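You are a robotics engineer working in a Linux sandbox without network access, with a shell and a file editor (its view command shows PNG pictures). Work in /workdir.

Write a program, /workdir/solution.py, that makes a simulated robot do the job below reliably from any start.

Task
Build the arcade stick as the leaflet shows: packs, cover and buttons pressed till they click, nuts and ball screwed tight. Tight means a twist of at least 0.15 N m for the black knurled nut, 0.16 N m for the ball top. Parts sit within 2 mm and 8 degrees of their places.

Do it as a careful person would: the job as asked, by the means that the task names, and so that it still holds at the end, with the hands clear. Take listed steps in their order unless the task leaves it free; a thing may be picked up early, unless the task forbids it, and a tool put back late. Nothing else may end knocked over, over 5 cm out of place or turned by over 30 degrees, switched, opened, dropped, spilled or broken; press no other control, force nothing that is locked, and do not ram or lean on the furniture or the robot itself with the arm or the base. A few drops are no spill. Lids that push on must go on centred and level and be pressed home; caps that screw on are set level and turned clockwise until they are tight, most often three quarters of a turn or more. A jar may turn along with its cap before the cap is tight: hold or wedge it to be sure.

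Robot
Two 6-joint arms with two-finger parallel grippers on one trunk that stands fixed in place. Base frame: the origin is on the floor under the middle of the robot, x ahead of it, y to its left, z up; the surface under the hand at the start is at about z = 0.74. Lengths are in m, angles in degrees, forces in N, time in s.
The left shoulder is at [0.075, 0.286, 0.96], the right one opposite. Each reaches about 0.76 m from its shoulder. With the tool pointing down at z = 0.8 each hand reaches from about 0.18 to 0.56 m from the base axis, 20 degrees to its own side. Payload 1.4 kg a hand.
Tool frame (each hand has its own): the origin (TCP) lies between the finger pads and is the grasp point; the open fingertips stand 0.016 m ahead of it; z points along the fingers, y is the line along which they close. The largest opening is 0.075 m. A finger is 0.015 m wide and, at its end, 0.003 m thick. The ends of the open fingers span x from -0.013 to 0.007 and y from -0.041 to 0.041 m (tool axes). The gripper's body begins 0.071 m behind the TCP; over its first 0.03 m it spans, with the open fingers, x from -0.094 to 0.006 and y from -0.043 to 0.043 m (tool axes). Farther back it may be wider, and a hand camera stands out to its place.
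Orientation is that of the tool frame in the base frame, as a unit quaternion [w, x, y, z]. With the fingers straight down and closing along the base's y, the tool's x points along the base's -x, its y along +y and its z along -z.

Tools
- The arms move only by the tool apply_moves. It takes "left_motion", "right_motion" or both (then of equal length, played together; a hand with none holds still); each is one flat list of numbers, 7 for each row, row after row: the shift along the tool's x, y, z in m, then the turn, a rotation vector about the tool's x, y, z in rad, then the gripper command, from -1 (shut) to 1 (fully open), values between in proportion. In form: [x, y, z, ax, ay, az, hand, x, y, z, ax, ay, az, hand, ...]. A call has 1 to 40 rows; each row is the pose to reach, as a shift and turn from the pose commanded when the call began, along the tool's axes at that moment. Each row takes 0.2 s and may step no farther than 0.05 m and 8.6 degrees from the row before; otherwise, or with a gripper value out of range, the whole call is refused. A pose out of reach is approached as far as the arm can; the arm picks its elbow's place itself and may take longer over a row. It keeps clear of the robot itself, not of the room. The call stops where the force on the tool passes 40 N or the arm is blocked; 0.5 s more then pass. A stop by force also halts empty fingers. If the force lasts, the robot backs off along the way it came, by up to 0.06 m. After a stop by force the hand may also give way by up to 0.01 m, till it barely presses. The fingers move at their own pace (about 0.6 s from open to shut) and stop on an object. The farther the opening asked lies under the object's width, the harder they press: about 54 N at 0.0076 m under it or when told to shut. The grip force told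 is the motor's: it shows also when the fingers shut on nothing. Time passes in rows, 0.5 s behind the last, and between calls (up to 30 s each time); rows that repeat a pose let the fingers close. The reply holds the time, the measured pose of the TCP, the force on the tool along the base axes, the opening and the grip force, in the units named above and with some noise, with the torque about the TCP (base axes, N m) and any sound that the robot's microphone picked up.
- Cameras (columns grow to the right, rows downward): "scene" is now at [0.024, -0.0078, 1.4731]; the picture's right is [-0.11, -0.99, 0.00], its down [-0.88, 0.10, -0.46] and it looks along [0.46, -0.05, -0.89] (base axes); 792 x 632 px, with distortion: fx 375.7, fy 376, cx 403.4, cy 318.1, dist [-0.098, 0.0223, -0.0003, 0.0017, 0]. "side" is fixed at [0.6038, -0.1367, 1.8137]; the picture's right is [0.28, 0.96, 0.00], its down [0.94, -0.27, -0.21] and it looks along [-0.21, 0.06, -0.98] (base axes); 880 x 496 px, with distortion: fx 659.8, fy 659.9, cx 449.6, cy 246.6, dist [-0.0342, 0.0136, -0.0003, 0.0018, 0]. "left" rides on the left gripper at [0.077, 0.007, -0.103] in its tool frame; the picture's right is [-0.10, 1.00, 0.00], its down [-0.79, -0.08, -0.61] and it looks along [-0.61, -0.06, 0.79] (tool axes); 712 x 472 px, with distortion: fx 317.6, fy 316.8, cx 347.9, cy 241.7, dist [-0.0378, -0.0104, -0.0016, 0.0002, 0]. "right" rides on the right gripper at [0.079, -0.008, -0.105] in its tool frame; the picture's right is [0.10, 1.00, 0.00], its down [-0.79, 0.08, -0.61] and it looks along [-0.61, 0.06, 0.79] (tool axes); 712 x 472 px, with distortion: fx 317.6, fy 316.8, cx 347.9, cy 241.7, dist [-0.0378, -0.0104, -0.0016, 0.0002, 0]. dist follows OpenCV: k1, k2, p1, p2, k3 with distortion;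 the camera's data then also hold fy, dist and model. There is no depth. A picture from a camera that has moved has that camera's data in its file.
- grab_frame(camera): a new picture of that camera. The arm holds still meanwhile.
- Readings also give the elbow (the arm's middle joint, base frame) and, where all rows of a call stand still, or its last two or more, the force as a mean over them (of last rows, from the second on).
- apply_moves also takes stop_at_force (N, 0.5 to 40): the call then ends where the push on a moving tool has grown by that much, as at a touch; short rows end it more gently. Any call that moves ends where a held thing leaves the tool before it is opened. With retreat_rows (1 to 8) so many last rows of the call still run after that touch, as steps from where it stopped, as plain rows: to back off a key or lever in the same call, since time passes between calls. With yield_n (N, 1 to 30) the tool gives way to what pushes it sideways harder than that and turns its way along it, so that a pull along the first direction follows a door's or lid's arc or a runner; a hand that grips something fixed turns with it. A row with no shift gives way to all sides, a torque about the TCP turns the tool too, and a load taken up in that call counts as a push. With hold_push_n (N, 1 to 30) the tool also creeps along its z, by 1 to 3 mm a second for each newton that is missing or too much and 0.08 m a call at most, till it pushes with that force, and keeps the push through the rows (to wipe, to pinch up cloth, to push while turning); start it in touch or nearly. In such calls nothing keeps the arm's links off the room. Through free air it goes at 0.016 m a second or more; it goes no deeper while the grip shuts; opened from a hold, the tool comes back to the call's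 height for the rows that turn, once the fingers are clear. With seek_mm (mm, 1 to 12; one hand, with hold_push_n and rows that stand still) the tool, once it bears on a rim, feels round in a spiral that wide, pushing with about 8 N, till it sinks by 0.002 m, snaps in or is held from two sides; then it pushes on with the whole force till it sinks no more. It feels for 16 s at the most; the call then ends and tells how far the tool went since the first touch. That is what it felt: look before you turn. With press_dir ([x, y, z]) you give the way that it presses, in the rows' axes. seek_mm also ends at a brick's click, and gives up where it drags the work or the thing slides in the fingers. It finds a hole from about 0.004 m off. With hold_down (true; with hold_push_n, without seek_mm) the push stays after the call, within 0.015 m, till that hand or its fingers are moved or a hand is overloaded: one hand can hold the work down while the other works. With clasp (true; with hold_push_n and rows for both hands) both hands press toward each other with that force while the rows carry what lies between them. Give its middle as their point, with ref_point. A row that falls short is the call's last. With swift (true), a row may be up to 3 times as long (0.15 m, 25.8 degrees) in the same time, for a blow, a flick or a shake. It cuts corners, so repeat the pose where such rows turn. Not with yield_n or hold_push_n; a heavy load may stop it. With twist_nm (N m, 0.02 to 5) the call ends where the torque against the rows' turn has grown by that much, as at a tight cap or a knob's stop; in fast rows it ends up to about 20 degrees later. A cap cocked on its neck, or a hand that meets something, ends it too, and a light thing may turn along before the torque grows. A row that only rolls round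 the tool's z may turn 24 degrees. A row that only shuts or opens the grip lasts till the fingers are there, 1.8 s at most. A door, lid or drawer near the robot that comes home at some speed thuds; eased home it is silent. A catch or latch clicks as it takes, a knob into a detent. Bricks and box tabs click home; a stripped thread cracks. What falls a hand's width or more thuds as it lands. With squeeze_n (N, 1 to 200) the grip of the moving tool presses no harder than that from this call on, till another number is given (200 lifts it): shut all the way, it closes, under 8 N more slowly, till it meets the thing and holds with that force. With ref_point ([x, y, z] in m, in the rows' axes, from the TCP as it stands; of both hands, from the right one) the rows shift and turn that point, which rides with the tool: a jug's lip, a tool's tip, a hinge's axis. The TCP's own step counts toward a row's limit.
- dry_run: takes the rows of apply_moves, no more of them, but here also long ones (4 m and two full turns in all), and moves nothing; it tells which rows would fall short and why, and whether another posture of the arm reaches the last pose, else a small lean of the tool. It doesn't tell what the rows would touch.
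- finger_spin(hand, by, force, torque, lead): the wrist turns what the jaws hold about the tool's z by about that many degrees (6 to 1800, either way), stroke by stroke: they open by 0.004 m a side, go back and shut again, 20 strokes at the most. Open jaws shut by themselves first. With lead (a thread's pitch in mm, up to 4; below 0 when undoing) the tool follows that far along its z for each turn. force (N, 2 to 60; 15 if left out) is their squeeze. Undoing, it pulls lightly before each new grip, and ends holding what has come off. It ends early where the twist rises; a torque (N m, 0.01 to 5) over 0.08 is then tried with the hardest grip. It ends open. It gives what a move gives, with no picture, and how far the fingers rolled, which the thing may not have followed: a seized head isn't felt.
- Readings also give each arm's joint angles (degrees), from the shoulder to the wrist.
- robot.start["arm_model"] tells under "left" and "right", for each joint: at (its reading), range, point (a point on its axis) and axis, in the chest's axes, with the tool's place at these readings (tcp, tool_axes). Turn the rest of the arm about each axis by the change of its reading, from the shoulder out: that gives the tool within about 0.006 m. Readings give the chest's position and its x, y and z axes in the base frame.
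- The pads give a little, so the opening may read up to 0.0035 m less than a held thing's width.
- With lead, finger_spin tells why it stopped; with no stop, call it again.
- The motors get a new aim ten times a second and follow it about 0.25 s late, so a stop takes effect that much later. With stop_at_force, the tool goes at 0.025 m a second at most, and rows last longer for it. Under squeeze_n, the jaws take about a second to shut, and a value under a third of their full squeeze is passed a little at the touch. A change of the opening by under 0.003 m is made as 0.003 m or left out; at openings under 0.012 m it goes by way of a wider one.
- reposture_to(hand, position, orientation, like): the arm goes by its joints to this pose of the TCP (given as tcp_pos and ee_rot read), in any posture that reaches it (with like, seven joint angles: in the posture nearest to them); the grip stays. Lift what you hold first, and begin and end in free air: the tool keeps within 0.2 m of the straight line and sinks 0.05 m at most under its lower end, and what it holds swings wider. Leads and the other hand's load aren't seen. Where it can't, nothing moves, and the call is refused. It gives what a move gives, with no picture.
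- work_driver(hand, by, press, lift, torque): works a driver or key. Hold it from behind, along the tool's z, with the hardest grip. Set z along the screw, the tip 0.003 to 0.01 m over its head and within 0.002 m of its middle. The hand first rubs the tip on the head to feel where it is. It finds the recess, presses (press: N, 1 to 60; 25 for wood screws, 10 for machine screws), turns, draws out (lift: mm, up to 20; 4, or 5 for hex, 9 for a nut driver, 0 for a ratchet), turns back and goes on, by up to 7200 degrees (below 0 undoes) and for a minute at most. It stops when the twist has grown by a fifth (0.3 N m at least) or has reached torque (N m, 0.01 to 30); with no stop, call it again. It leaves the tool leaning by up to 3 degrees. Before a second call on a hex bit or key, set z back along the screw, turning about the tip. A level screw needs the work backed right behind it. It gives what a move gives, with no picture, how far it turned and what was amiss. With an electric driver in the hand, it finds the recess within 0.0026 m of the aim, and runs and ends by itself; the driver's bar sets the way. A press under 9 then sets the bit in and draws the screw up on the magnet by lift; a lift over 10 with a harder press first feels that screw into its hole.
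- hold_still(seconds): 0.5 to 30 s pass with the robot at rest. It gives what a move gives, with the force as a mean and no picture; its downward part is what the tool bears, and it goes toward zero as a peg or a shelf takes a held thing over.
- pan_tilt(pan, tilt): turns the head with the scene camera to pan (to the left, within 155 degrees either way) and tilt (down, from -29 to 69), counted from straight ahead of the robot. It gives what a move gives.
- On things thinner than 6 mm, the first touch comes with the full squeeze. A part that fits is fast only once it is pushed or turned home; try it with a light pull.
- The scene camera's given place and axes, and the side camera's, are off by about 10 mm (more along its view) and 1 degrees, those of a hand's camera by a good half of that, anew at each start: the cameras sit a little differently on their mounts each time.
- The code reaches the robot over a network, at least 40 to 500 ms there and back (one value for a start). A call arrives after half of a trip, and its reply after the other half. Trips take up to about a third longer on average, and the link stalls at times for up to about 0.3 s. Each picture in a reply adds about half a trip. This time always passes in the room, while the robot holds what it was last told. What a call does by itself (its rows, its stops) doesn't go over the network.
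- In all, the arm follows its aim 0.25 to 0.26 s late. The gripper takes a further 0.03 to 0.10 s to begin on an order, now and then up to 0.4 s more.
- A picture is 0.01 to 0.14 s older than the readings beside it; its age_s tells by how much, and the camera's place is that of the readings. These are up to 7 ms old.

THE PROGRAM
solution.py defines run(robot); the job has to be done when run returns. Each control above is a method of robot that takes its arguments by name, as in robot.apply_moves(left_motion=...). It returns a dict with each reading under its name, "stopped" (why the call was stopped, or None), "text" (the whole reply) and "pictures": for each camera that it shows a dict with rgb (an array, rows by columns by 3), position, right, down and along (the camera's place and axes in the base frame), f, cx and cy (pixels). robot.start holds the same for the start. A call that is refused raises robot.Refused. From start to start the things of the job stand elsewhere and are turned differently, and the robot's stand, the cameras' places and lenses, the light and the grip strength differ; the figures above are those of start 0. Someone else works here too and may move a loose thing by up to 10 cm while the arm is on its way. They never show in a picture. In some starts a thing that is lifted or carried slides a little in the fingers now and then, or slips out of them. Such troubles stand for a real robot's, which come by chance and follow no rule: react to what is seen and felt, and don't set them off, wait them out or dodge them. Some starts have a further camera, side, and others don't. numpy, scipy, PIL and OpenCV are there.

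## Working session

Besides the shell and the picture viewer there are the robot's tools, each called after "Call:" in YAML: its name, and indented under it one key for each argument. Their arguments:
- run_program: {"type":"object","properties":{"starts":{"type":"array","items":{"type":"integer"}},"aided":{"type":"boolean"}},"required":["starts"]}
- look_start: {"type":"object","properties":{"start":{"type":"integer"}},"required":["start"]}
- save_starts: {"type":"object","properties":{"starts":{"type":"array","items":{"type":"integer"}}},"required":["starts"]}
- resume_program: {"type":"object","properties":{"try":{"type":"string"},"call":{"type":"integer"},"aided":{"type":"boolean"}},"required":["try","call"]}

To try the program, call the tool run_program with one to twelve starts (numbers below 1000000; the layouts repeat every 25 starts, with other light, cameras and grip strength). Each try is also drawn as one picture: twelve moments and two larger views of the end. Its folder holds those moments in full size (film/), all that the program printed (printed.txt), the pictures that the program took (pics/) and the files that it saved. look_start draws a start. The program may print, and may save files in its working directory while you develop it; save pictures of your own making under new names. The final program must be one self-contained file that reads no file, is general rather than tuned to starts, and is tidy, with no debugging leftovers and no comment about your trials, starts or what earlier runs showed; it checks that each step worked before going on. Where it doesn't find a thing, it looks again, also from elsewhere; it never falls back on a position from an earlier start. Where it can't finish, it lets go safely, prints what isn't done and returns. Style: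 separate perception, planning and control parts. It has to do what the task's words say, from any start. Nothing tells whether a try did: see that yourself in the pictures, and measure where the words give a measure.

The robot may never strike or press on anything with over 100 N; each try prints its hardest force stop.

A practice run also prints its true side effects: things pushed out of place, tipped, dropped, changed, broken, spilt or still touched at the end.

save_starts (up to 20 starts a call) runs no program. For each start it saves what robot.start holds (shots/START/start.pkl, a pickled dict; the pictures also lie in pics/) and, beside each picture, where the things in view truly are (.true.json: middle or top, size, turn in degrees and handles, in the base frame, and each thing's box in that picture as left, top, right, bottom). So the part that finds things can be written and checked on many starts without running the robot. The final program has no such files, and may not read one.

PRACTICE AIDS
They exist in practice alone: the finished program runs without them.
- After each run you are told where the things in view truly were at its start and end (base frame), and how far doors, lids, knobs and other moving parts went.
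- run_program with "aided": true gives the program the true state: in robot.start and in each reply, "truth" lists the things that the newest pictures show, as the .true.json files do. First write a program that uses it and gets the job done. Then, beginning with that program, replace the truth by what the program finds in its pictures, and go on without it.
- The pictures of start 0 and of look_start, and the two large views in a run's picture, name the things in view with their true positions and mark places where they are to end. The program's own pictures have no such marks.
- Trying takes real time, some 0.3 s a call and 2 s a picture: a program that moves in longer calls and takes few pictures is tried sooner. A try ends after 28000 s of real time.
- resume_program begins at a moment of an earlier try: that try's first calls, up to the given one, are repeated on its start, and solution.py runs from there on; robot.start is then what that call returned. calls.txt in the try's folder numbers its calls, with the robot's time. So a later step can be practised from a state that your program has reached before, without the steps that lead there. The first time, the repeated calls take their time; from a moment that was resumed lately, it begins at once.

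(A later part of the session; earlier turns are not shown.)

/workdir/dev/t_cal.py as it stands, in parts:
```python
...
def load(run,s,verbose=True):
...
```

```bash
cd /workdir && for s in 176 201 226 251 276 301; do echo "=== $s"; sed -n '/=====/,$p' runs/010_start$s/say.txt | grep -v "observe\|held \|gripped\|at grasp" | cut -c1-230; done
```

```text
=== 176
18 24s ===== lever unit
31 49s lever [-1.09 -1.27  2.76  0.09  0.03 -0.01]
32 50s lowered [ 0.55 -0.24  0.33 -0.07 -0.18  0.22]
35 54s   truth [([0.373, 0.201, 0.806], -90.0, 0)]
35 54s ===== nut
46 75s on thread [ 1.12 -0.91  4.8   0.1  -0.36 -0.41] [2.2, 0.1, 3.7]
47 75s   truth [([0.415, 0.202, 0.813], -4.0, 0)]
48 79s first stroke -130.0 [  -0.45    0.31    4.1    -0.07   -0.06 -129.75]
52 92s stroke 0 12.1s turned 220 total 350 grip err [ 0.93 -0.66  1.4 ] 0.0209 end [0.85 1.21 0.38] [-0.03, 0.08, 0.07] [2.4, -0.9, 0.2]
53 92s   truth [([0.415, 0.202, 0.812], 5.0, 0)]
57 104s stroke 1 12.5s turned 220 total 570 grip err [ 0.7  -1.41  0.46] 0.0209 end [-0.5  -0.86 -0.48] [-0.08, -0.07, 0.07] [-0.5, 1.1, 1.4]
61 115s stroke 2 10.7s turned 220 total 789 grip err [-0.16 -1.67  0.17] 0.0214 end [0.51 0.66 0.1 ] [-0.02, -0.08, 0.07] [1.1, -0.4, 0.1]
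65 126s stroke 3 11.5s turned 220 total 1009 grip err [ 0.6  -1.59  0.43] 0.0212 end [ 0.05 -0.6  -0.13] [-0.09, -0.06, 0.07] [2.5, -1.0, -0.3]
66 126s   truth [([0.415, 0.202, 0.811], 73.0, 0)]
70 139s stroke 4 12.6s turned 220 total 1229 grip err [ 0.74 -0.43  0.93] 0.0209 end [0.71 0.97 0.06] [0.06, 0.17, 0.04] [4.0, -0.2, 0.2]
74 150s stroke 5 11.6s turned 220 total 1449 grip err [ 0.72 -0.04  0.47] 0.0214 end [0.42 0.97 0.4 ] [0.03, 0.1, 0.07] [4.5, -0.4, -0.1]
78 162s stroke 6 11.1s turned 220 total 1669 grip err [ 0.93 -0.23  0.91] 0.0214 end [1.01 1.36 0.71] [-0.04, 0.0, 0.04] [2.1, -0.1, -0.6]
79 162s   truth [([0.415, 0.202, 0.809], 143.0, 0)]
83 174s stroke 7 12.0s turned 220 total 1888 grip err [0.66 0.15 1.09] 0.0214 end [0.04 0.2  0.52] [-0.04, 0.02, 0.06] [0.4, -0.7, 2.4]
87 185s stroke 8 11.3s turned 220 total 2108 grip err [ 0.89 -0.51  0.72] 0.0207 end [-0.34 -0.65 -0.04] [-0.12, -0.04, 0.03] [2.0, -0.6, -0.2]
91 194s    >> apply_moves stopped in row 6 (left hand): the torque grew by the amount asked; the commanded pose is now the measured one 
91 194s stroke 9 9.2s turned 84 total 2192 grip err [0.59 0.38 0.22] 0.0212 end [-1.14 -1.49 -0.45] [0.05, 0.03, -0.04] [1.4, 0.8, 0.4]
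92 194s   truth [([0.415, 0.202, 0.808], -14.0, 0)]
101 215s stroke 10 12.0s turned 220 total 2412 grip err [-0.37 -0.63  0.7 ] 0.0212 end [-1.95 -1.17  0.32] [0.01, 0.05, 0.05] [1.5, -1.7, 0.5]
105 223s    >> apply_moves stopped in row 2 (left hand): the torque grew by the amount asked; the commanded pose is now the measured one 
105 223s stroke 11 7.8s turned 4 total 2416 grip err [ 1.27 -0.79  0.61] 0.0207 end [-1.27 -2.72 -0.45] [0.06, 0.0, -0.08] [2.0, -1.1, 0.7]
106 223s   truth [([0.415, 0.202, 0.808], -23.0, 0)]
115 240s    >> apply_moves stopped in row 3 (left hand): the torque grew by the amount asked; the commanded pose is now the measured one 
115 240s stroke 12 7.7s turned 11 total 2427 grip err [ 0.31 -0.05  1.19] 0.0209 end [-1.14 -1.8  -0.08] [0.04, 0.06, -0.06] [1.8, -0.5, 1.3]
116 240s   truth [([0.415, 0.202, 0.808], -23.0, 0)]
125 260s tighten 10 None dq [  0.6    4.54  -7.01   2.96   0.22 -29.38] lag [-0.38 -0.48  0.37 -0.24 -0.42  0.56] [-0.03, -0.02, 0.06] [-2.4, 0.8, -0.4] 9.1
126 260s   truth [([0.415, 0.202, 0.808], -23.0, 0)]
131 266s    >> apply_moves stopped in row 3 (left hand): the torque grew by the amount asked; the commanded pose is now the measured one 
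131 266s tighten 200 0.2 dq [ 0.21  1.07 -1.53  1.28  0.02 -2.79] lag [-0.92 -4.13  6.19 -2.34 -0.49 26.56] [-0.04, -0.28, -0.05] [0.1, 0.0, 0.9] 50.9
132 266s   truth [([0.415, 0.202, 0.808], -25.0, 0)]
141 281s    >> apply_moves stopped in row 8 (left hand): the torque grew by the amount asked; the commanded pose is now the measured one 
141 281s tighten 200 0.35 dq [  0.4    3.36  -5.2    2.49   0.12 -19.74] lag [-0.66 -1.74  2.19 -0.63 -0.39  9.94] [-0.26, -0.34, 0.0] [0.4, 0.1, 0.7] 50.9
142 281s   truth [([0.415, 0.202, 0.808], -39.0, 0)]
151 296s tighten 200 0.5 dq [  0.71   4.68  -7.15   3.36   0.12 -27.64] lag [-0.41 -0.59  0.51 -0.14 -0.14  1.92] [-0.19, -0.2, 0.27] [-2.2, -0.4, -0.5] 50.7
152 296s   truth [([0.415, 0.202, 0.808], -47.0, 0)]
157 304s tighten 200 None dq [  0.61   4.68  -7.25   3.46   0.16 -27.87] lag [-0.37 -0.39  0.31 -0.   -0.17  1.73] [0.05, 0.01, 0.14] [-2.8, 1.3, -1.1] 51.2
158 304s   truth [([0.415, 0.202, 0.808], -57.0, 0)]
161 307s   truth [([0.415, 0.202, 0.808], -57.0, 0)]
=== 201
18 27s ===== lever unit
31 56s lever [ 0.98 -1.84  1.77 -0.22  0.18 -0.09]
32 57s lowered [ 1.1  -0.7   1.02 -0.15  0.19  0.11]
35 60s   truth [([0.373, 0.202, 0.806], -90.0, 0)]
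35 60s ===== nut
46 86s on thread [-0.09 -1.53  5.67  0.07  0.07 -0.56] [1.6, -1.3, 3.6]
47 86s   truth [([0.331, 0.202, 0.813], -75.0, 0)]
48 90s first stroke -65.0 [ -0.17   0.4    5.73  -0.15  -0.01 -65.07]
52 99s stroke 0 9.4s turned 90 total 155 grip err [ 1.83 -1.96 -1.07] 0.0212 end [-0.84 -0.08 -0.72] [-0.05, -0.07, 0.06] [-0.7, -0.1, 0.9]
53 99s   truth [([0.331, 0.202, 0.812], 131.0, 0)]
57 109s stroke 1 9.4s turned 90 total 245 grip err [-0.34 -1.56 -0.77] 0.0212 end [-1.42 -1.62 -0.8 ] [0.01, -0.1, 0.03] [0.8, -2.1, 0.5]
61 118s stroke 2 8.8s turned 90 total 334 grip err [ 0.31 -1.6  -0.45] 0.0212 end [-1.32 -1.98 -0.12] [0.0, 0.07, 0.04] [2.5, -0.5, -2.1]
65 127s stroke 3 9.3s turned 90 total 424 grip err [ 0.58 -1.3  -0.29] 0.0212 end [-1.21 -1.21 -0.34] [-0.02, -0.07, 0.05] [-0.1, -1.5, 1.9]
66 127s   truth [([0.331, 0.202, 0.812], -133.0, 0)]
70 137s stroke 4 10.3s turned 90 total 514 grip err [ 0.03 -1.54 -0.24] 0.0209 end [-1.37 -1.04 -0.03] [0.0, 0.08, 0.0] [0.3, -1.1, -0.5]
74 146s stroke 5 9.0s turned 90 total 603 grip err [ 1.06 -1.24  0.13] 0.0209 end [-0.97 -1.7   0.23] [0.04, 0.14, 0.05] [3.5, -1.2, -1.8]
78 155s stroke 6 9.2s turned 90 total 693 grip err [ 0.15 -0.29  0.04] 0.0209 end [-0.67 -0.83 -0.05] [-0.03, 0.0, 0.03] [1.5, -1.1, -1.6]
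79 155s   truth [([0.331, 0.202, 0.811], -35.0, 0)]
83 165s stroke 7 9.7s turned 90 total 783 grip err [ 0.37 -0.71  0.64] 0.0209 end [-0.87 -0.56  0.37] [-0.1, -0.02, 0.04] [-0.5, -1.7, 2.3]
87 175s stroke 8 9.6s turned 90 total 873 grip err [-0.09 -0.7  -0.52] 0.0209 end [-0.81 -0.34 -0.28] [0.02, 0.12, 0.04] [2.1, -0.9, -1.0]
91 184s stroke 9 9.2s turned 90 total 963 grip err [-0.45 -0.79 -0.71] 0.0209 end [-1.14 -0.98 -0.16] [0.04, 0.15, 0.02] [1.9, 0.0, -2.5]
92 184s   truth [([0.331, 0.202, 0.811], 56.0, 0)]
96 194s stroke 10 9.6s turned 90 total 1053 grip err [ 0.32 -0.99  0.06] 0.0209 end [-0.88 -0.5   0.64] [0.07, 0.14, 0.08] [2.9, -0.7, 0.3]
100 203s stroke 11 9.4s turned 90 total 1143 grip err [ 0.22 -0.99  0.06] 0.0209 end [-0.48 -0.18  0.17] [-0.01, -0.02, 0.01] [2.1, 0.2, 0.0]
104 212s stroke 12 9.0s turned 90 total 1233 grip err [ 0.6  -0.41  0.44] 0.0209 end [-0.53 -0.7   0.51] [-0.06, 0.0, 0.05] [2.4, -0.2, -0.2]
105 212s   truth [([0.331, 0.202, 0.81], 146.0, 0)]
109 221s stroke 13 9.4s turned 90 total 1323 grip err [ 1.15 -0.55 -0.88] 0.0209 end [ 0.07  0.58 -0.03] [0.04, 0.17, 0.05] [3.1, -1.7, -1.9]
113 230s stroke 14 9.1s turned 90 total 1412 grip err [ 0.73 -1.16 -0.81] 0.0209 end [-0.9  -0.02 -0.31] [-0.05, 0.03, 0.03] [3.8, -2.1, -1.3]
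117 239s stroke 15 8.9s turned 90 total 1502 grip err [ 0.77 -0.84 -1.26] 0.0209 end [-1.   -0.79 -0.16] [0.0, -0.01, 0.05] [2.1, -1.8, -0.6]
118 239s   truth [([0.331, 0.202, 0.809], -123.0, 0)]
122 249s stroke 16 9.8s turned 90 total 1592 grip err [ 0.67 -0.61 -0.06] 0.0209 end [-1.21 -0.5   0.16] [-0.12, 0.07, 0.08] [1.7, -0.6, -0.4]
126 258s stroke 17 9.0s turned 90 total 1682 grip err [ 1.48 -1.49 -0.93] 0.0209 end [-1.44 -0.88 -0.84] [-0.09, 0.02, 0.05] [1.7, -1.3, -1.0]
130 268s stroke 18 9.4s turned 90 total 1771 grip err [ 0.08 -0.33 -0.91] 0.0209 end [-0.62 -0.12 -0.92] [-0.04, -0.07, 0.05] [2.3, 0.7, -0.9]
131 268s   truth [([0.331, 0.202, 0.809], -33.0, 0)]
135 278s stroke 19 10.1s turned 89 total 1861 grip err [ 1.26 -2.19 -0.76] 0.0209 end [-0.98 -0.58 -0.48] [-0.08, -0.05, 0.09] [1.4, -1.2, -0.4]
139 287s stroke 20 9.3s turned 90 total 1950 grip err [ 1.17 -0.98 -0.27] 0.0209 end [-0.94 -0.73 -0.09] [0.01, 0.13, 0.02] [2.8, -1.4, -1.0]
143 296s stroke 21 9.4s turned 89 total 2040 grip err [ 0.39 -1.25 -0.12] 0.0209 end [-0.7  -0.64 -0.22] [-0.04, 0.06, 0.06] [1.2, -0.1, 0.8]
144 296s   truth [([0.331, 0.202, 0.808], 57.0, 0)]
148 306s tighten 18 None dq [  3.1   -3.16   4.1   -1.47  -0.97 -26.52] lag [-0.3   1.03 -0.7   0.42 -0.33  0.95] [-0.03, 0.07, 0.03] [1.6, -1.2, 1.1] 14.6
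149 306s   truth [([0.331, 0.202, 0.808], 28.0, 0)]
154 316s tighten 200 0.2 dq [  3.42  -2.73   3.62  -1.05  -0.45 -26.66] lag [-0.12  0.92 -0.62  0.55 -0.64  0.75] [-0.01, 0.02, 0.03] [1.3, -2.2, 0.3] 51.2
155 316s   truth [([0.331, 0.202, 0.808], -2.0, 0)]
160 325s tighten 200 0.35 dq [  3.28  -3.18   4.16  -1.55  -0.64 -26.62] lag [-0.08  0.82 -0.29  0.12 -0.31  0.51] [-0.02, 0.09, 0.02] [2.9, 0.0, 0.5] 51.4
161 325s   truth [([0.331, 0.202, 0.808], -33.0, 0)]
166 334s tighten 200 0.5 dq [  3.15  -2.9    3.82  -1.3   -0.78 -26.54] lag [-0.23  0.94 -0.57  0.45 -0.43  0.64] [-0.08, -0.21, 0.02] [1.4, -0.1, 0.8] 51.3
167 334s   truth [([0.331, 0.202, 0.808], -63.0, 0)]
172 344s tighten 200 None dq [  3.08  -2.93   3.76  -1.38  -0.78 -25.48] lag [-0.37  0.96 -0.61  0.44 -0.45  1.47] [0.05, -0.04, 0.13] [1.3, -1.4, 0.2] 51.2
173 344s   truth [([0.331, 0.202, 0.808], -91.0, 0)]
176 348s   truth [([0.331, 0.202, 0.808], -91.0, 0)]
=== 226
18 22s ===== lever unit
31 46s lever [-0.38 -1.36  3.11  0.08  0.1  -0.29]
32 47s lowered [-0.02 -0.32  0.59  0.02 -0.1  -0.14]
35 50s   truth [([0.373, 0.202, 0.806], -90.0, 0)]
35 50s ===== ball top
46 73s on thread [-0.66 -1.64  8.3  -0.23  0.01 -0.65] [1.8, -0.5, 7.2]
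47 73s   truth [([0.372, 0.202, 0.856], 132.0, 0)]
48 75s first stroke -60.0 [ -0.23   0.97   8.84   0.41  -0.27 -59.86]
52 86s stroke 0 10.6s turned 220 total 280 grip err [ 0.58 -0.73  1.04] 0.0333 end [0.89 0.68 1.05] [-0.02, 0.02, 0.05] [3.3, -0.9, -0.7]
53 86s   truth [([0.372, 0.202, 0.855], -147.0, 0)]
57 98s stroke 1 11.7s turned 220 total 499 grip err [ 0.13 -1.34  1.57] 0.0337 end [0.56 1.18 0.7 ] [0.0, 0.09, 0.07] [2.6, -1.5, 0.1]
61 109s stroke 2 11.2s turned 220 total 719 grip err [ 0.02 -0.95  1.29] 0.0337 end [0.25 1.24 0.62] [0.0, 0.23, 0.07] [2.2, -0.4, 1.7]
65 120s stroke 3 11.4s turned 220 total 939 grip err [ 0.43 -0.85  0.58] 0.0337 end [0.17 0.43 0.11] [-0.03, 0.02, 0.03] [-0.8, -0.2, 0.0]
66 120s   truth [([0.372, 0.202, 0.854], -82.0, 0)]
70 132s stroke 4 12.0s turned 220 total 1158 grip err [ 0.22 -1.96  1.52] 0.0333 end [1.16 1.29 0.54] [-0.05, -0.13, 0.09] [-0.9, -0.7, 0.4]
74 143s stroke 5 11.1s turned 220 total 1378 grip err [ 1.01 -1.04  1.45] 0.0337 end [0.75 1.36 1.32] [0.03, 0.08, 0.05] [3.5, -0.8, 0.0]
78 154s stroke 6 10.5s turned 220 total 1598 grip err [ 0.52 -0.45  1.8 ] 0.0337 end [0.04 1.25 2.43] [0.06, 0.15, 0.08] [2.3, -0.8, 0.5]
79 154s   truth [([0.372, 0.202, 0.852], -20.0, 1)]
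83 165s stroke 7 11.4s turned 220 total 1818 grip err [-1.   -2.13  1.26] 0.0333 end [0.73 0.23 0.81] [-0.05, -0.03, 0.04] [1.4, -1.2, -2.2]
87 177s stroke 8 11.9s turned 220 total 2037 grip err [ 0.39 -1.44  0.82] 0.0337 end [-0.26 -0.18  0.34] [-0.01, 0.04, 0.04] [0.5, -0.2, -0.9]
91 188s    >> apply_moves stopped in row 9 (left hand): the torque grew by the amount asked; the commanded pose is now the measured one 
91 188s stroke 9 10.6s turned 120 total 2157 grip err [-0.02 -0.96  0.83] 0.0337 end [-4.8   0.15  0.66] [0.02, 0.05, -0.12] [-1.4, 1.0, 0.1]
92 188s   truth [([0.373, 0.202, 0.85], 154.0, 0)]
101 202s    >> apply_moves stopped in row 3 (left hand): the torque grew by the amount asked; the commanded pose is now the measured one 
101 202s stroke 10 7.4s turned 12 total 2170 grip err [ 0.25 -1.    1.13] 0.0333 end [-1.22 -3.05  0.31] [0.02, 0.01, -0.11] [0.5, -0.1, -0.3]
102 202s   truth [([0.373, 0.202, 0.85], 146.0, 0)]
111 220s tighten 8 None dq [  0.9    5.33  -6.98   2.76   0.09 -28.36] lag [-0.3  -0.41  0.24 -0.03 -0.13  1.37] [-0.02, -0.01, 0.14] [-1.9, 1.0, 0.0] 8.0
112 220s   truth [([0.373, 0.202, 0.85], 144.0, 0)]
117 226s    >> apply_moves stopped in row 3 (left hand): the torque grew by the amount asked; the commanded pose is now the measured one 
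117 226s tighten 200 0.2 dq [ 0.27  1.01 -1.38  1.07 -0.05 -2.27] lag [-0.9  -4.59  5.62 -1.55 -0.18 27.37] [-0.07, -0.2, -0.19] [1.6, 1.1, 2.1] 51.3
118 226s   truth [([0.374, 0.202, 0.85], 141.0, 1)]
127 237s    >> apply_moves stopped in row 5 (left hand): the torque grew by the amount asked; the commanded pose is now the measured one 
127 237s tighten 200 0.35 dq [ -0.02   2.36  -3.12   1.72  -0.47 -10.13] lag [-1.04 -3.12  3.77 -0.91 -0.42 19.43] [0.05, -0.05, 0.05] [0.4, 0.4, -0.6] 50.6
128 237s   truth [([0.374, 0.202, 0.85], 131.0, 1)]
137 248s    >> apply_moves stopped in row 3 (left hand): the torque grew by the amount asked; the commanded pose is now the measured one 
137 248s tighten 200 0.5 dq [ 0.21  0.59 -0.77  0.74 -0.21  0.19] lag [-1.13 -4.64  5.83 -1.52 -0.93 29.58] [-0.01, -0.12, 0.08] [1.3, -0.3, 1.0] 50.6
138 248s   truth [([0.374, 0.202, 0.85], 132.0, 1)]
147 261s tighten 200 None dq [  0.54   4.96  -6.61   2.82   0.22 -24.8 ] lag [-0.7  -0.72  0.51  0.01 -0.36  4.55] [-0.03, -0.07, 0.72] [-1.6, 0.8, 0.9] 50.6
148 261s   truth [([0.374, 0.202, 0.851], 131.0, 1)]
151 264s   truth [([0.373, 0.202, 0.85], 131.0, 0)]
=== 251
18 23s ===== lever unit
31 47s lever [-0.62 -1.46  1.75 -0.01  0.3   0.11]
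32 48s lowered [ 0.4  -0.43  0.41  0.02  0.07  0.15]
35 50s   truth [([0.373, 0.202, 0.806], -90.0, 0)]
35 50s ===== ball top
46 73s on thread [-0.45 -1.64  8.22 -0.04 -0.   -0.6 ] [1.3, -0.6, 5.7]
47 73s   truth [([0.373, 0.202, 0.856], 143.0, 0)]
48 76s first stroke -55.0 [ -0.67   1.41   8.13   0.27   0.03 -54.7 ]
52 86s stroke 0 10.6s turned 220 total 275 grip err [ 0.48 -1.18  1.71] 0.0337 end [0.76 2.21 1.43] [0.0, 0.1, 0.06] [3.5, -0.8, 0.6]
53 86s   truth [([0.372, 0.202, 0.856], -131.0, 1)]
57 98s stroke 1 11.8s turned 220 total 495 grip err [ 0.66 -1.56  0.59] 0.0337 end [-0.61  0.71  0.32] [0.04, 0.11, -0.01] [0.7, -0.5, -0.8]
61 109s stroke 2 11.4s turned 220 total 715 grip err [-0.53 -1.26  0.98] 0.033 end [0.02 1.11 0.65] [-0.05, 0.03, 0.09] [0.1, -0.2, 0.1]
65 121s stroke 3 11.4s turned 220 total 934 grip err [ 1.06 -0.9   1.23] 0.0337 end [0.23 1.49 0.75] [-0.02, 0.07, 0.06] [2.1, 0.3, 0.9]
66 121s   truth [([0.373, 0.202, 0.854], -71.0, 0)]
70 132s stroke 4 11.6s turned 220 total 1154 grip err [ 0.66 -1.58  0.39] 0.0337 end [-0.35 -0.48  0.31] [-0.01, 0.1, 0.09] [0.2, 0.1, -0.1]
74 143s stroke 5 10.6s turned 220 total 1374 grip err [ 0.79 -1.61  0.42] 0.033 end [ 0.54  0.68 -0.14] [0.02, 0.18, 0.1] [2.2, -1.6, 1.3]
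78 153s stroke 6 10.2s turned 220 total 1594 grip err [ 0.69 -0.74  0.58] 0.0337 end [-0.07 -0.    0.57] [-0.04, -0.01, 0.07] [0.1, 0.0, -1.8]
79 153s   truth [([0.373, 0.202, 0.852], -10.0, 1)]
83 164s stroke 7 11.2s turned 220 total 1814 grip err [ 0.54 -1.95  0.68] 0.0337 end [0.53 1.5  0.24] [-0.02, 0.1, 0.08] [2.4, -0.2, 0.1]
87 175s stroke 8 10.6s turned 220 total 2034 grip err [ 0.92 -1.47  0.49] 0.033 end [0.55 1.2  0.55] [0.02, 0.06, 0.05] [3.1, -1.5, -0.1]
91 184s    >> apply_moves stopped in row 8 (left hand): the torque grew by the amount asked; the commanded pose is now the measured one 
91 184s stroke 9 9.6s turned 115 total 2148 grip err [ 1.25 -1.57  1.14] 0.0334 end [-4.39  0.13  0.66] [0.04, 0.06, -0.16] [-1.8, 1.1, 1.1]
92 184s   truth [([0.373, 0.202, 0.85], 157.0, 0)]
101 199s    >> apply_moves stopped in row 2 (left hand): the torque grew by the amount asked; the commanded pose is now the measured one 
101 199s stroke 10 7.4s turned 6 total 2155 grip err [ 0.48 -0.49 -0.12] 0.033 end [-1.02 -2.91 -0.67] [0.0, 0.08, -0.16] [1.4, 0.0, 0.4]
102 199s   truth [([0.373, 0.202, 0.85], 151.0, 0)]
111 217s tighten 15 None dq [  0.44   4.99  -6.73   2.68   0.18 -27.3 ] lag [-0.69 -0.56  0.35 -0.2   0.09  2.56] [0.03, 0.04, 0.35] [0.4, 0.4, 1.9] 14.3
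112 217s   truth [([0.373, 0.202, 0.85], 142.0, 0)]
117 223s    >> apply_moves stopped in row 3 (left hand): the torque grew by the amount asked; the commanded pose is now the measured one 
117 223s tighten 200 0.2 dq [ 0.21  0.68 -0.91  0.89 -0.    0.48] lag [-0.98 -5.16  6.27 -1.77 -0.06 30.13] [0.01, -0.08, 0.05] [0.7, -0.4, 1.8] 50.7
118 223s   truth [([0.374, 0.202, 0.85], 143.0, 1)]
127 234s    >> apply_moves stopped in row 3 (left hand): the torque grew by the amount asked; the commanded pose is now the measured one 
127 234s tighten 200 0.35 dq [-0.08  0.66 -0.82  0.8  -0.3  -0.09] lag [-1.03 -5.11  6.35 -2.13 -0.19 29.77] [0.07, -0.12, 0.06] [1.0, 0.5, 0.9] 50.6
128 234s   truth [([0.374, 0.202, 0.85], 143.0, 0)]
137 245s    >> apply_moves stopped in row 3 (left hand): the torque grew by the amount asked; the commanded pose is now the measured one 
137 245s tighten 200 0.5 dq [-0.15  0.7  -1.05  1.15 -0.4   0.16] lag [-1.18 -5.04  6.05 -1.63 -0.39 30.08] [0.09, -0.14, 0.04] [2.7, 0.0, 1.2] 50.9
138 245s   truth [([0.374, 0.202, 0.85], 144.0, 1)]
147 258s tighten 200 None dq [  0.04   4.86  -6.44   3.24  -0.22 -22.01] lag [-1.01 -0.99  0.85  0.23 -0.53  7.77] [-0.06, -0.05, 1.31] [-3.1, 0.4, -0.3] 48.4
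148 258s   truth [([0.374, 0.202, 0.851], 142.0, 1)]
151 260s   truth [([0.373, 0.202, 0.85], 142.0, 0)]
=== 276
18 21s ===== lever unit
31 44s lever [-0.2  -0.48  1.48 -0.01  0.16 -0.05]
32 45s lowered [ 0.22 -0.12  0.68 -0.08  0.11  0.01]
35 48s   truth [([0.372, 0.202, 0.806], -90.0, 0)]
35 48s ===== sleeve
49 70s   truth [([0.373, 0.202, 0.815], -79.0, 0)]
49 70s ===== dust washer
61 89s TRIAL washer shake 5.1s read [ 0.65 -1.78 -6.  ] cam [ 1.08 -1.55 -6.07] true z -6 tilt 2 [1.0, 0.3, 0.4]
65 96s TRIAL washer circle 6.0s read [ 0.11 -1.86 -5.14] cam [ 0.62  0.17 -5.25] true z -5 tilt 2 [2.7, -1.1, 0.2]
68 101s   hover [ 0.38  1.68 -0.    0.    0.05  0.16]
70 103s TRIAL washer swing 4.8s read [-1.3   1.9  -5.44] cam [-1.84  0.12 -5.34] true z -6 tilt 3 [-3.2, -0.2, 0.7]
74 110s TRIAL washer circle2 6.0s read [ 0.6  -1.96 -7.64] cam [ 1.41  0.21 -7.61] true z -8 tilt 2 [0.7, 0.5, -0.8]
78 117s TRIAL washer shake 5.2s read [ 0.66 -0.46 -4.78] cam [ 1.03 -0.84 -4.55] true z -5 tilt 2 [1.5, -0.4, 1.8]
82 124s TRIAL washer circle 6.0s read [ 0.46  0.32 -5.99] cam [ 0.37  1.03 -6.14] true z -6 tilt 2 [2.7, -0.5, 0.1]
85 129s   hover [-0.44  0.32 -0.    0.02 -0.02 -0.02]
87 131s TRIAL washer swing 4.8s read [-1.83  1.2  -5.29] cam [-1.89  0.5  -5.02] true z -5 tilt 2 [-2.0, 0.9, 0.4]
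91 138s TRIAL washer circle2 5.9s read [-0.8  -0.54 -7.83] cam [-0.32  0.83 -8.04] true z -8 tilt 2 [2.3, -0.2, 0.0]
95 145s TRIAL washer shake 5.2s read [ 0.34 -0.39 -4.54] cam [ 0.66 -1.23 -4.14] true z -4 tilt 2 [0.7, 0.4, 0.1]
96 146s lowered [-0.09  0.28 17.17 -0.04 -0.03  0.02]
99 149s   truth [([0.373, 0.201, 0.802], 0.0, 0)]
=== 301
18 23s ===== lever unit
31 46s lever [-0.49 -1.34  2.14  0.1   0.31 -0.31]
32 47s lowered [-0.02 -0.02  0.83  0.08  0.22 -0.09]
35 50s   truth [([0.372, 0.202, 0.806], -90.0, 0)]
35 50s ===== sleeve
47 75s sleeve [-0.34 -1.17 23.87  0.09  0.23  0.1 ]
50 78s   truth [([0.373, 0.201, 0.815], -115.0, 0)]
50 78s ===== dust washer
62 97s TRIAL washer shake 5.3s read [ 0.52 -2.21 -6.39] cam [ 1.09 -1.82 -6.55] true z -6 tilt 2 [0.5, -0.3, 0.3]
66 105s TRIAL washer circle 6.1s read [ 0.06 -1.51 -5.98] cam [ 0.65  0.72 -5.94] true z -6 tilt 2 [-0.6, 1.2, 0.1]
69 110s   hover [-0.3   0.02 -0.    0.06 -0.08  0.1 ]
71 111s TRIAL washer swing 4.9s read [-0.02 -0.52 -1.04] cam [-0.51 -1.39 -0.17] true z -0 tilt 2 [-1.2, 1.3, 4.6]
75 119s TRIAL washer circle2 6.1s read [-1.32 -1.11 -9.15] cam [-1.02  0.46 -9.21] true z -9 tilt 3 [0.0, 0.1, -0.1]
79 126s TRIAL washer shake 5.3s read [ 0.79 -0.95 -6.62] cam [ 0.14 -1.   -6.26] true z -6 tilt 2 [1.3, -0.3, 0.0]
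83 133s TRIAL washer circle 6.1s read [ 0.13 -1.56 -5.69] cam [ 0.39 -0.09 -5.63] true z -5 tilt 2 [1.8, 0.1, 0.4]
86 138s   hover [ 1.55  0.58 -0.   -0.13 -0.4   0.11]
88 140s TRIAL washer swing 4.9s read [-1.32  0.75 -5.29] cam [-1.79  0.09 -4.99] true z -5 tilt 2 [-0.4, -0.8, 1.1]
92 148s TRIAL washer circle2 6.2s read [-1.86 -0.66 -8.39] cam [-0.51  0.6  -8.09] true z -8 tilt 2 [-1.2, 1.0, -0.2]
96 155s TRIAL washer shake 5.2s read [ 1.39 -0.77 -4.51] cam [ 1.85 -0.33 -4.03] true z -4 tilt 1 [-1.3, -0.2, 0.1]
97 156s lowered [ 0.01  0.38 17.57 -0.01  0.03  0.17]
100 159s   truth [([0.373, 0.203, 0.802], -3.0, 0)]
```

```bash
cd /workdir && python3 -c "
import pickle
L=pickle.load(open('runs/010_start76/log.pkl','rb'))
for l in L:
    if l['tag']=='play' and l['call'] in (31,34,67): print(l['call'],l['options'],l['stopped']); print(l['text']); print()
"
```

```text
31 {'hold_push_n': 8, 'seek_mm': 4, 'press_dir': [-0.011679106651627247, -0.003237628204432185, 0.9999265554186613]} stopped in row 3 (left hand): it sank and bears again, or is held from two sides; the commanded pose is now the measured one
t: 61.8
left_tcp_pos: [0.4601, 0.1557, 0.8199]
left_ee_rot: [0.016, 0.684, 0.729, 0.025]
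left_wrist_force: [-1.5, 0.2, 2.0]
left_mean force: [-1.77, -0.58, 8.23]
left_ft_torque: [-0.02, 0.1, 0.02]
left_gripper_width: 0.0268
left_grasp_force: 51.0
left_joint angles: [25.8, 42.9, 0.0, 82.8, 51.7, 92.1, -60.6]
left_elbow: [0.2399, 0.2131, 1.1529]
right_tcp_pos: [0.2656, -0.4869, 0.9968]
right_ee_rot: [0.006, 0.219, 0.976, -0.008]
right_wrist_force: [0.3, 0.3, 0.0]
right_mean force: [-0.74, 0.81, -0.58]
right_ft_torque: [-0.01, 0.0, -0.01]
right_gripper_width: 0.075
right_grasp_force: 0.0
right_joint angles: [-39.7, 9.6, 0.0, 90.2, 79.2, 90.4, -14.5]
right_elbow: [0.1092, -0.341, 1.22]
left joints allow a turn about the tool's z of: [50.0, -180.0]
the left tool went since the first touch: [0.0, 0.0, -0.0056]
chest position: [0.0001, 0.0001, 0.9601]
chest axes: [[1.0, 0.0, 0.0], [0.0, 1.0, 0.0], [0.0, 0.0, 1.0]]
head pan, tilt: [0.0, 58.0]
heard: snap
stopped in row 3 (left hand): it sank and bears again, or is held from two sides; the commanded pose is now the measured one

34 {} None
t: 65.4
left_tcp_pos: [0.457, 0.1575, 0.8827]
left_ee_rot: [0.006, 0.685, 0.729, 0.021]
left_wrist_force: [-2.0, 1.1, -1.3]
left_ft_torque: [-0.04, -0.04, 0.04]
left_gripper_width: 0.0268
left_grasp_force: 51.0
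left_joint angles: [25.8, 39.2, 0.0, 74.3, 65.1, 92.1, -60.7]
left_elbow: [0.2279, 0.219, 1.1652]
right_tcp_pos: [0.2656, -0.4868, 0.9968]
right_ee_rot: [0.006, 0.219, 0.976, -0.008]
right_wrist_force: [-0.5, -0.1, 0.2]
right_ft_torque: [0.0, 0.0, -0.01]
right_gripper_width: 0.075
right_grasp_force: 0.0
right_joint angles: [-39.8, 9.6, 0.0, 90.2, 79.2, 90.4, -14.5]
right_elbow: [0.1092, -0.341, 1.22]
left joints allow a turn about the tool's z of: [50.0, -180.0]
chest position: [0.0001, 0.0001, 0.9601]
chest axes: [[1.0, 0.0, 0.0], [0.0, 1.0, 0.0], [0.0, 0.0, 1.0]]
head pan, tilt: [0.0, 58.0]
heard: pop

67 {'hold_push_n': 8, 'seek_mm': 4, 'press_dir': [-0.008325154812694179, 0.0047869668770267, 0.9999538873095398]} None
t: 146.5
left_tcp_pos: [0.463, 0.1556, 0.8213]
left_ee_rot: [-0.011, 0.683, 0.73, 0.011]
left_wrist_force: [-3.8, 1.7, 9.1]
left_mean force: [-2.94, 0.08, 8.6]
left_ft_torque: [-0.03, 0.11, 0.04]
left_gripper_width: 0.0268
left_grasp_force: 51.2
left_joint angles: [25.5, 46.7, 0.0, 75.8, 58.4, 91.6, -60.7]
left_elbow: [0.251, 0.209, 1.1409]
right_tcp_pos: [0.2657, -0.4869, 0.9969]
right_ee_rot: [0.006, 0.219, 0.976, -0.007]
right_wrist_force: [0.2, 0.5, -0.2]
right_mean force: [-0.04, 0.07, -0.05]
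right_ft_torque: [-0.01, 0.02, -0.01]
right_gripper_width: 0.075
right_grasp_force: 0.0
right_joint angles: [-39.8, 9.6, 0.0, 90.1, 79.2, 90.4, -14.5]
right_elbow: [0.1092, -0.341, 1.22]
left joints allow a turn about the tool's z of: [50.0, -180.0]
the left tool went since the first touch: [-0.0003, 0.0008, -0.0041]
chest position: [-0.0001, 0.0001, 0.9601]
chest axes: [[1.0, 0.0, 0.0002], [0.0, 1.0, 0.0], [-0.0002, 0.0, 1.0]]
head pan, tilt: [0.0, 58.0]
```

```bash
cd /workdir && python3 -c "
import pickle,re
L=pickle.load(open('runs/010_start176/log.pkl','rb'))
t0=0
for l in L:
    if l['tag']=='play' and 48<=l['call']<=62:
        t=float(re.search(r't: ([\d.]+)',l['text']).group(1)); print(l['call'],len(l['aims']),l['options'],'%.1f'%(t-t0)); t0=t
L=pickle.load(open('runs/010_start201/log.pkl','rb'))
for l in L:
    if l['tag']=='play' and 48<=l['call']<=62:
        t=float(re.search(r't: ([\d.]+)',l['text']).group(1)); print(l['call'],len(l['aims']),l['options'],'%.1f'%(t-t0)); t0=t
"; ls runs/010_start176/pics | head -30; ls shots/7 shots/7/pics
```

```text
48 17 {} 79.4
49 1 {} 1.1
50 14 {'swift': True} 3.6
51 1 {'squeeze_n': 10} 2.1
52 13 {'swift': True, 'twist_nm': 0.12} 5.3
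54 1 {} 1.5
55 14 {'swift': True} 3.5
56 1 {'squeeze_n': 10} 2.1
57 13 {'swift': True, 'twist_nm': 0.12} 5.4
58 1 {} 1.1
59 14 {'swift': True} 3.6
60 1 {'squeeze_n': 10} 1.9
61 13 {'swift': True, 'twist_nm': 0.12} 4.1
62 1 {} 1.1
48 9 {} -25.8
49 1 {} 1.4
50 7 {'swift': True} 2.4
51 1 {'squeeze_n': 18} 2.4
52 6 {'swift': True, 'twist_nm': 0.12} 3.2
54 1 {} 2.1
55 7 {'swift': True} 2.3
56 1 {'squeeze_n': 18} 2.4
57 6 {'swift': True, 'twist_nm': 0.12} 2.6
58 1 {} 1.4
59 7 {'swift': True} 2.4
60 1 {'squeeze_n': 18} 2.3
61 6 {'swift': True, 'twist_nm': 0.12} 2.7
62 1 {} 1.3
000_left.json
000_left.png
000_right.json
000_right.png
000_scene.json
000_scene.png
000_side.json
000_side.png
007_scene.json
007_scene.png
009_left.json
009_left.png
012_left.json
012_left.png
014_left.json
014_left.png
016_left.json
016_left.png
019_left.json
019_left.png
021_left.json
021_left.png
024_left.json
024_left.png
026_left.json
026_left.png
031_left.json
031_left.png
034_left.json
034_left.png
shots/7:
pics
start.pkl

shots/7/pics:
000_left.json
000_left.png
000_left.true.json
000_right.json
000_right.png
000_right.true.json
000_scene.json
000_scene.png
000_scene.true.json
000_side.json
000_side.png
000_side.true.json
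```

```bash
cd /workdir && python3 -c "
import cv2,glob,numpy as np
ims=[cv2.imread(sorted(glob.glob('runs/010_start%d/pics/*scene.png'%s))[-1]) for s in (26,76,126,226)]
cv2.imwrite('v/a.png',np.vstack([np.hstack([i[60:520] for i in ims[:2]]),np.hstack([i[60:520] for i in ims[2:]])]))
"
```

```text
(no output)
```

View /workdir/v/a.png

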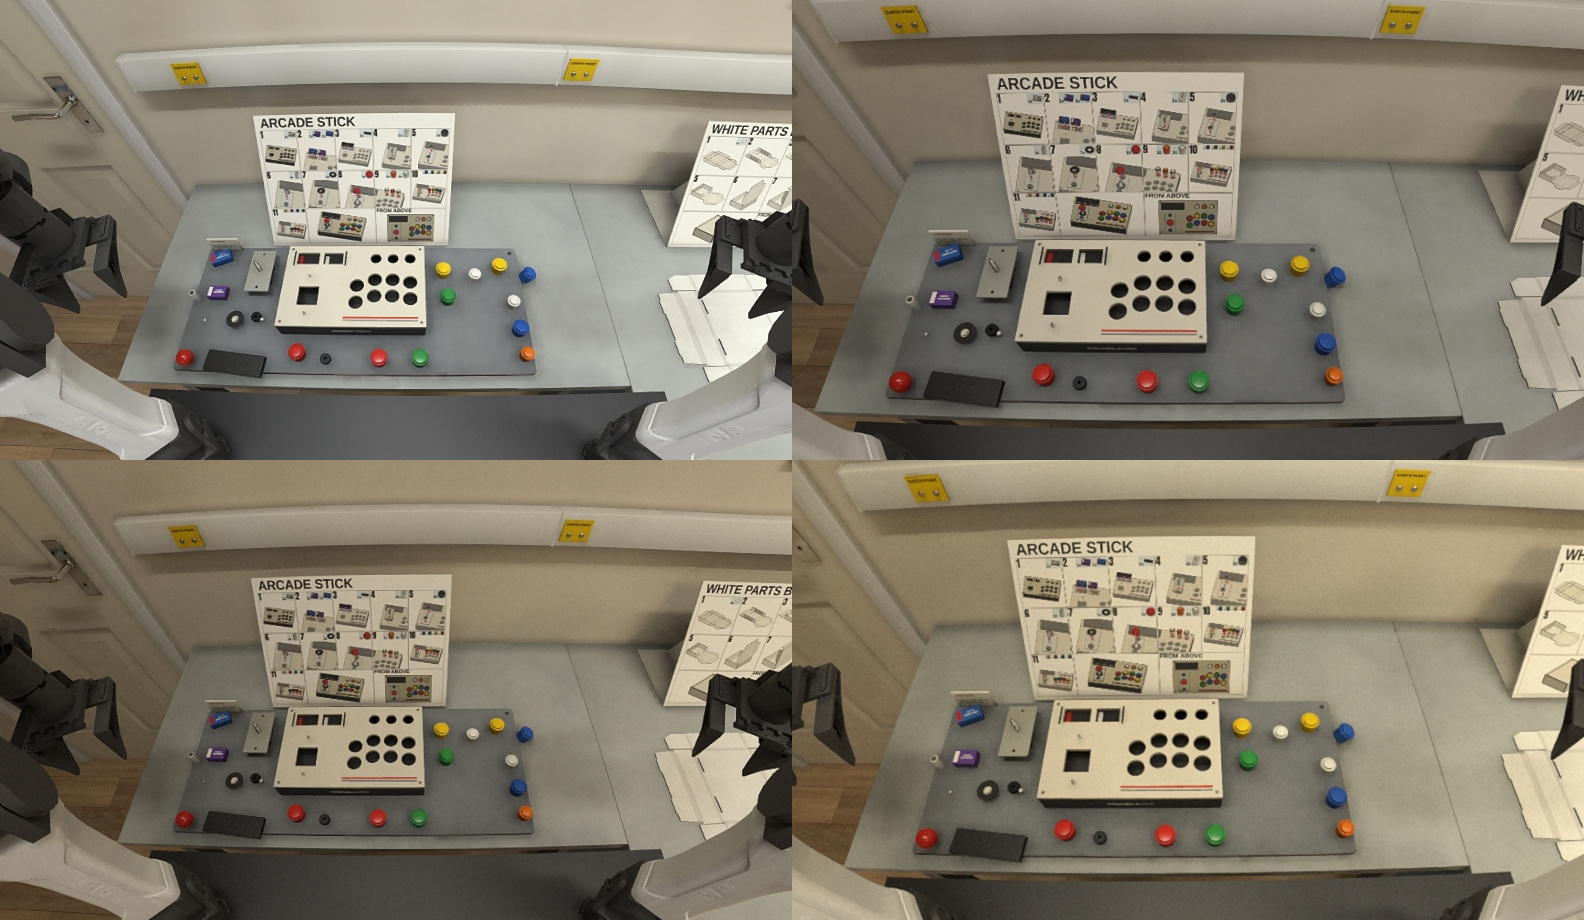

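```bash
cd /workdir && cat dev/t_plan.py dev/t_reach.py; python3 -c "
import pickle
T=pickle.load(open('dev/truth.pkl','rb'))
print(T[0][0].keys())
for s in range(25):
    w=[t for t in T[s] if 'washer' in t['name']][0]['centre']
    print(s,'case %.3f %.3f'%(w[0]+.066,w[1]-.255),' | '.join('%s %.2f %.2f %.3f t%d'%(t['name'].replace(' button','').replace('black knurled ','').replace('small ','').replace('large ','').replace('shaft ','').replace(' module','').replace(' pack','').replace(' unit','').replace(' top','').replace('bay ',''),*t['centre'],t['tilt']) for t in T[s] if t['tilt']>3 or t['centre'][0]>.6))
"
```

```text
exec(open('dev/lib.py').read()); exec(open('src/i_planning.py').read())
TR=pickle.load(open('dev/truth.pkl','rb'))
NAMES={'lever':LEVER,'sleeve':SLEEVE,'washer':WASHER,'battery':BATTERY,'encoder':ENCODER,'cover':COVER,'nut':NUT,'ball':BALL,**{c+' button':k for c,k in BUTTONS.items()}}
def kind_of(n): return [k for s,k in NAMES.items() if s in n][0]
def truth_world(s,rng):
    T=TR[s]; w=[t for t in T if 'washer' in t['name']][0]['centre']; W=World(); W.set_case(shift(w[0]+.065,w[1]-.255,CASE_TOP))
    for t in T:
        k=kind_of(t['name']); yaw=t['yaw']+{BATTERY:180,ENCODER:180,LEVER:90}.get(k,0); fr=turn(Z,yaw); c=np.array(t['centre'])
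        if t['tilt']>70 or k is BALL: fr=turn(Z,rng.uniform(0,360))@turn(Y,t['tilt'])
        elif t['tilt']>3:
            l=W.on_bench(c); d=np.r_[l[:2]-MAT_AREA[0],MAT_AREA[1]-l[:2]]; out=np.array([-X,-Y,X,Y])[d.argmin()]; fr=turn(np.cross(Z,out),t['tilt'])@fr
        W.parts.append(Part(k,pose(fr[:3,:3],c)))
    return W
if __name__=='__main__':
  print({k.name:len(k.grasps) for k in NAMES.values()})
  for s in map(int,sys.argv[1:]):
    rng=np.random.default_rng(s); W=truth_world(s,rng); PL={h:Planner(W,Calibration(h,shift(.078,0,-.104))) for h in SIDES}; t0=time.time(); out=[]
    for p in PL.values(): p.calibration.terms[6:]=0
    for st in LEAFLET_STEPS:
        ps=[p for p in W.parts if p.kind is st.kind and p.state=='loose']
        if not ps: W.parts.append(Part(st.kind,W.case@st.seat,'mounted')); continue
        p=ps[0]; R=Route(W,PL,p,st); txt=st.kind.name.split()[0]+':'
        for n in range(6):
            g=R.grasp()
            if g is None: txt+='NOGRASP(seat %s)'%[round(float(c.min()),1) for c in R.seat_costs.values()]; break
            G=inverse(p.frame)@g.tool; tool,seat=R.destination(g.hand,G,g.width)
            if tool is None: txt+='NODEST'; break
            txt+=f"{g.hand[0].upper()}{angle_between(axis_of(g.tool),-Z):.0f}>{angle_between(axis_of(tool),-Z):.0f} "
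            p.frame=tool@inverse(G)
            if seat: break
            p.frame=moved(p.frame,-1.5*MM*Z)
        p.frame=W.case@st.seat; p.state='mounted'; out.append(txt)
    print(s,'%.1fs'%(time.time()-t0),' '.join(out))
exec(open('dev/t_plan.py').read().split("if __name__")[0])
seen={}
for s in range(25):
    W=truth_world(s,np.random.default_rng(0)); c=tuple(np.round(place_of(W.case)[:2]-[.401,-.09],3)+0); seen.setdefault(c,[]).append(s)
for c,ss in sorted(seen.items()):
    txt=''
    for name,at,z in (('far',STUDS[0],.825),('near',STUDS[1],.825),('ball',LEVER_HOLE,.857)):
        p=np.r_[.401+c[0]+at[0]*MM,-.09+c[1]+at[1]*MM,z]
        for h in SIDES:
          o=[]
          for pitch in (0,20):
            q=solve_joints(h,tool_pose(p,np.arange(0,360,2),pitch)); ok=np.isfinite(strain(q)); o.append(ok.sum()*2)
          txt+=f' {name}{h[0]}{o[0]}/{o[1]}'
    print([float(x) for x in c],ss,txt)
dict_keys(['name', 'centre', 'size', 'yaw', 'tilt', 'foot_top_z', 'box'])
0 case 0.401 -0.090 battery 0.45 0.28 0.756 t20 | ball 0.31 0.33 0.757 t155
1 case 0.401 0.110 
2 case 0.501 0.110 battery 0.56 0.49 0.755 t21 | nut 0.32 -0.16 0.748 t14 | ball 0.47 0.56 0.758 t33 | red 0.44 -0.27 0.758 t21 | green 0.64 -0.19 0.758 t23
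3 case 0.501 -0.090 battery 0.49 0.29 0.755 t15 | yellow 0.66 -0.41 0.756 t85
4 case 0.501 -0.090 yellow 0.66 -0.44 0.756 t85
5 case 0.401 0.060 nut 0.24 0.44 0.748 t15 | ball 0.28 0.51 0.757 t78 | red 0.28 -0.34 0.756 t85
6 case 0.401 0.010 sleeve 0.54 0.39 0.746 t90 | white 0.51 -0.40 0.753 t85 | red 0.43 -0.40 0.756 t85
7 case 0.551 -0.040 sleeve 0.65 0.23 0.762 t0 | ball 0.55 0.42 0.758 t33 | white 0.47 -0.43 0.753 t85 | orange 0.65 -0.24 0.762 t0
8 case 0.551 -0.090 lever 0.61 0.17 0.782 t0 | battery 0.64 0.26 0.757 t0 | red 0.66 -0.39 0.762 t0 | yellow 0.64 -0.45 0.762 t0
9 case 0.401 0.010 nut 0.54 0.26 0.751 t90 | ball 0.38 0.44 0.757 t180 | yellow 0.54 -0.27 0.758 t20
10 case 0.401 -0.040 battery 0.39 0.34 0.755 t12 | nut 0.21 0.04 0.749 t43 | red 0.56 -0.30 0.756 t85
11 case 0.451 0.060 battery 0.47 0.44 0.755 t14 | encoder 0.38 0.44 0.754 t25 | nut 0.27 0.12 0.750 t47 | ball 0.69 0.33 0.757 t0
12 case 0.501 -0.040 sleeve 0.45 0.34 0.746 t90 | nut 0.32 -0.12 0.750 t50 | nut 0.32 0.10 0.750 t51 | blue 0.41 -0.44 0.756 t85
13 case 0.401 0.010 encoder 0.22 0.37 0.755 t19 | orange 0.56 -0.33 0.753 t85 | yellow 0.31 -0.38 0.759 t45
14 case 0.551 -0.090 battery 0.64 0.27 0.757 t0 | orange 0.60 -0.42 0.762 t0 | yellow 0.54 -0.47 0.758 t20 | blue 0.69 -0.42 0.758 t21
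15 case 0.451 0.010 encoder 0.56 0.39 0.756 t17 | nut 0.27 0.05 0.748 t15 | ball 0.45 0.44 0.757 t155 | blue 0.26 -0.09 0.758 t22
16 case 0.451 -0.040 battery 0.48 0.34 0.754 t16 | cover 0.35 0.33 0.755 t7 | green 0.51 -0.42 0.758 t21 | blue 0.33 -0.42 0.758 t21
17 case 0.451 -0.090 blue 0.61 -0.45 0.756 t85
18 case 0.401 0.110 sleeve 0.27 0.50 0.746 t90 | encoder 0.44 0.49 0.755 t17
19 case 0.501 -0.040 nut 0.32 0.18 0.749 t27 | nut 0.31 0.26 0.749 t43 | red 0.37 -0.44 0.756 t85
20 case 0.501 0.060 white 0.67 -0.28 0.753 t85
21 case 0.501 -0.040 sleeve 0.64 0.21 0.746 t90 | battery 0.59 0.34 0.756 t16 | red 0.66 -0.30 0.756 t85
22 case 0.501 -0.040 
23 case 0.401 0.110 sleeve 0.45 0.50 0.746 t90 | nut 0.22 0.20 0.750 t46
24 case 0.451 0.060 nut 0.26 0.17 0.751 t90 | white 0.56 -0.35 0.753 t85 | blue 0.43 -0.32 0.758 t21
```

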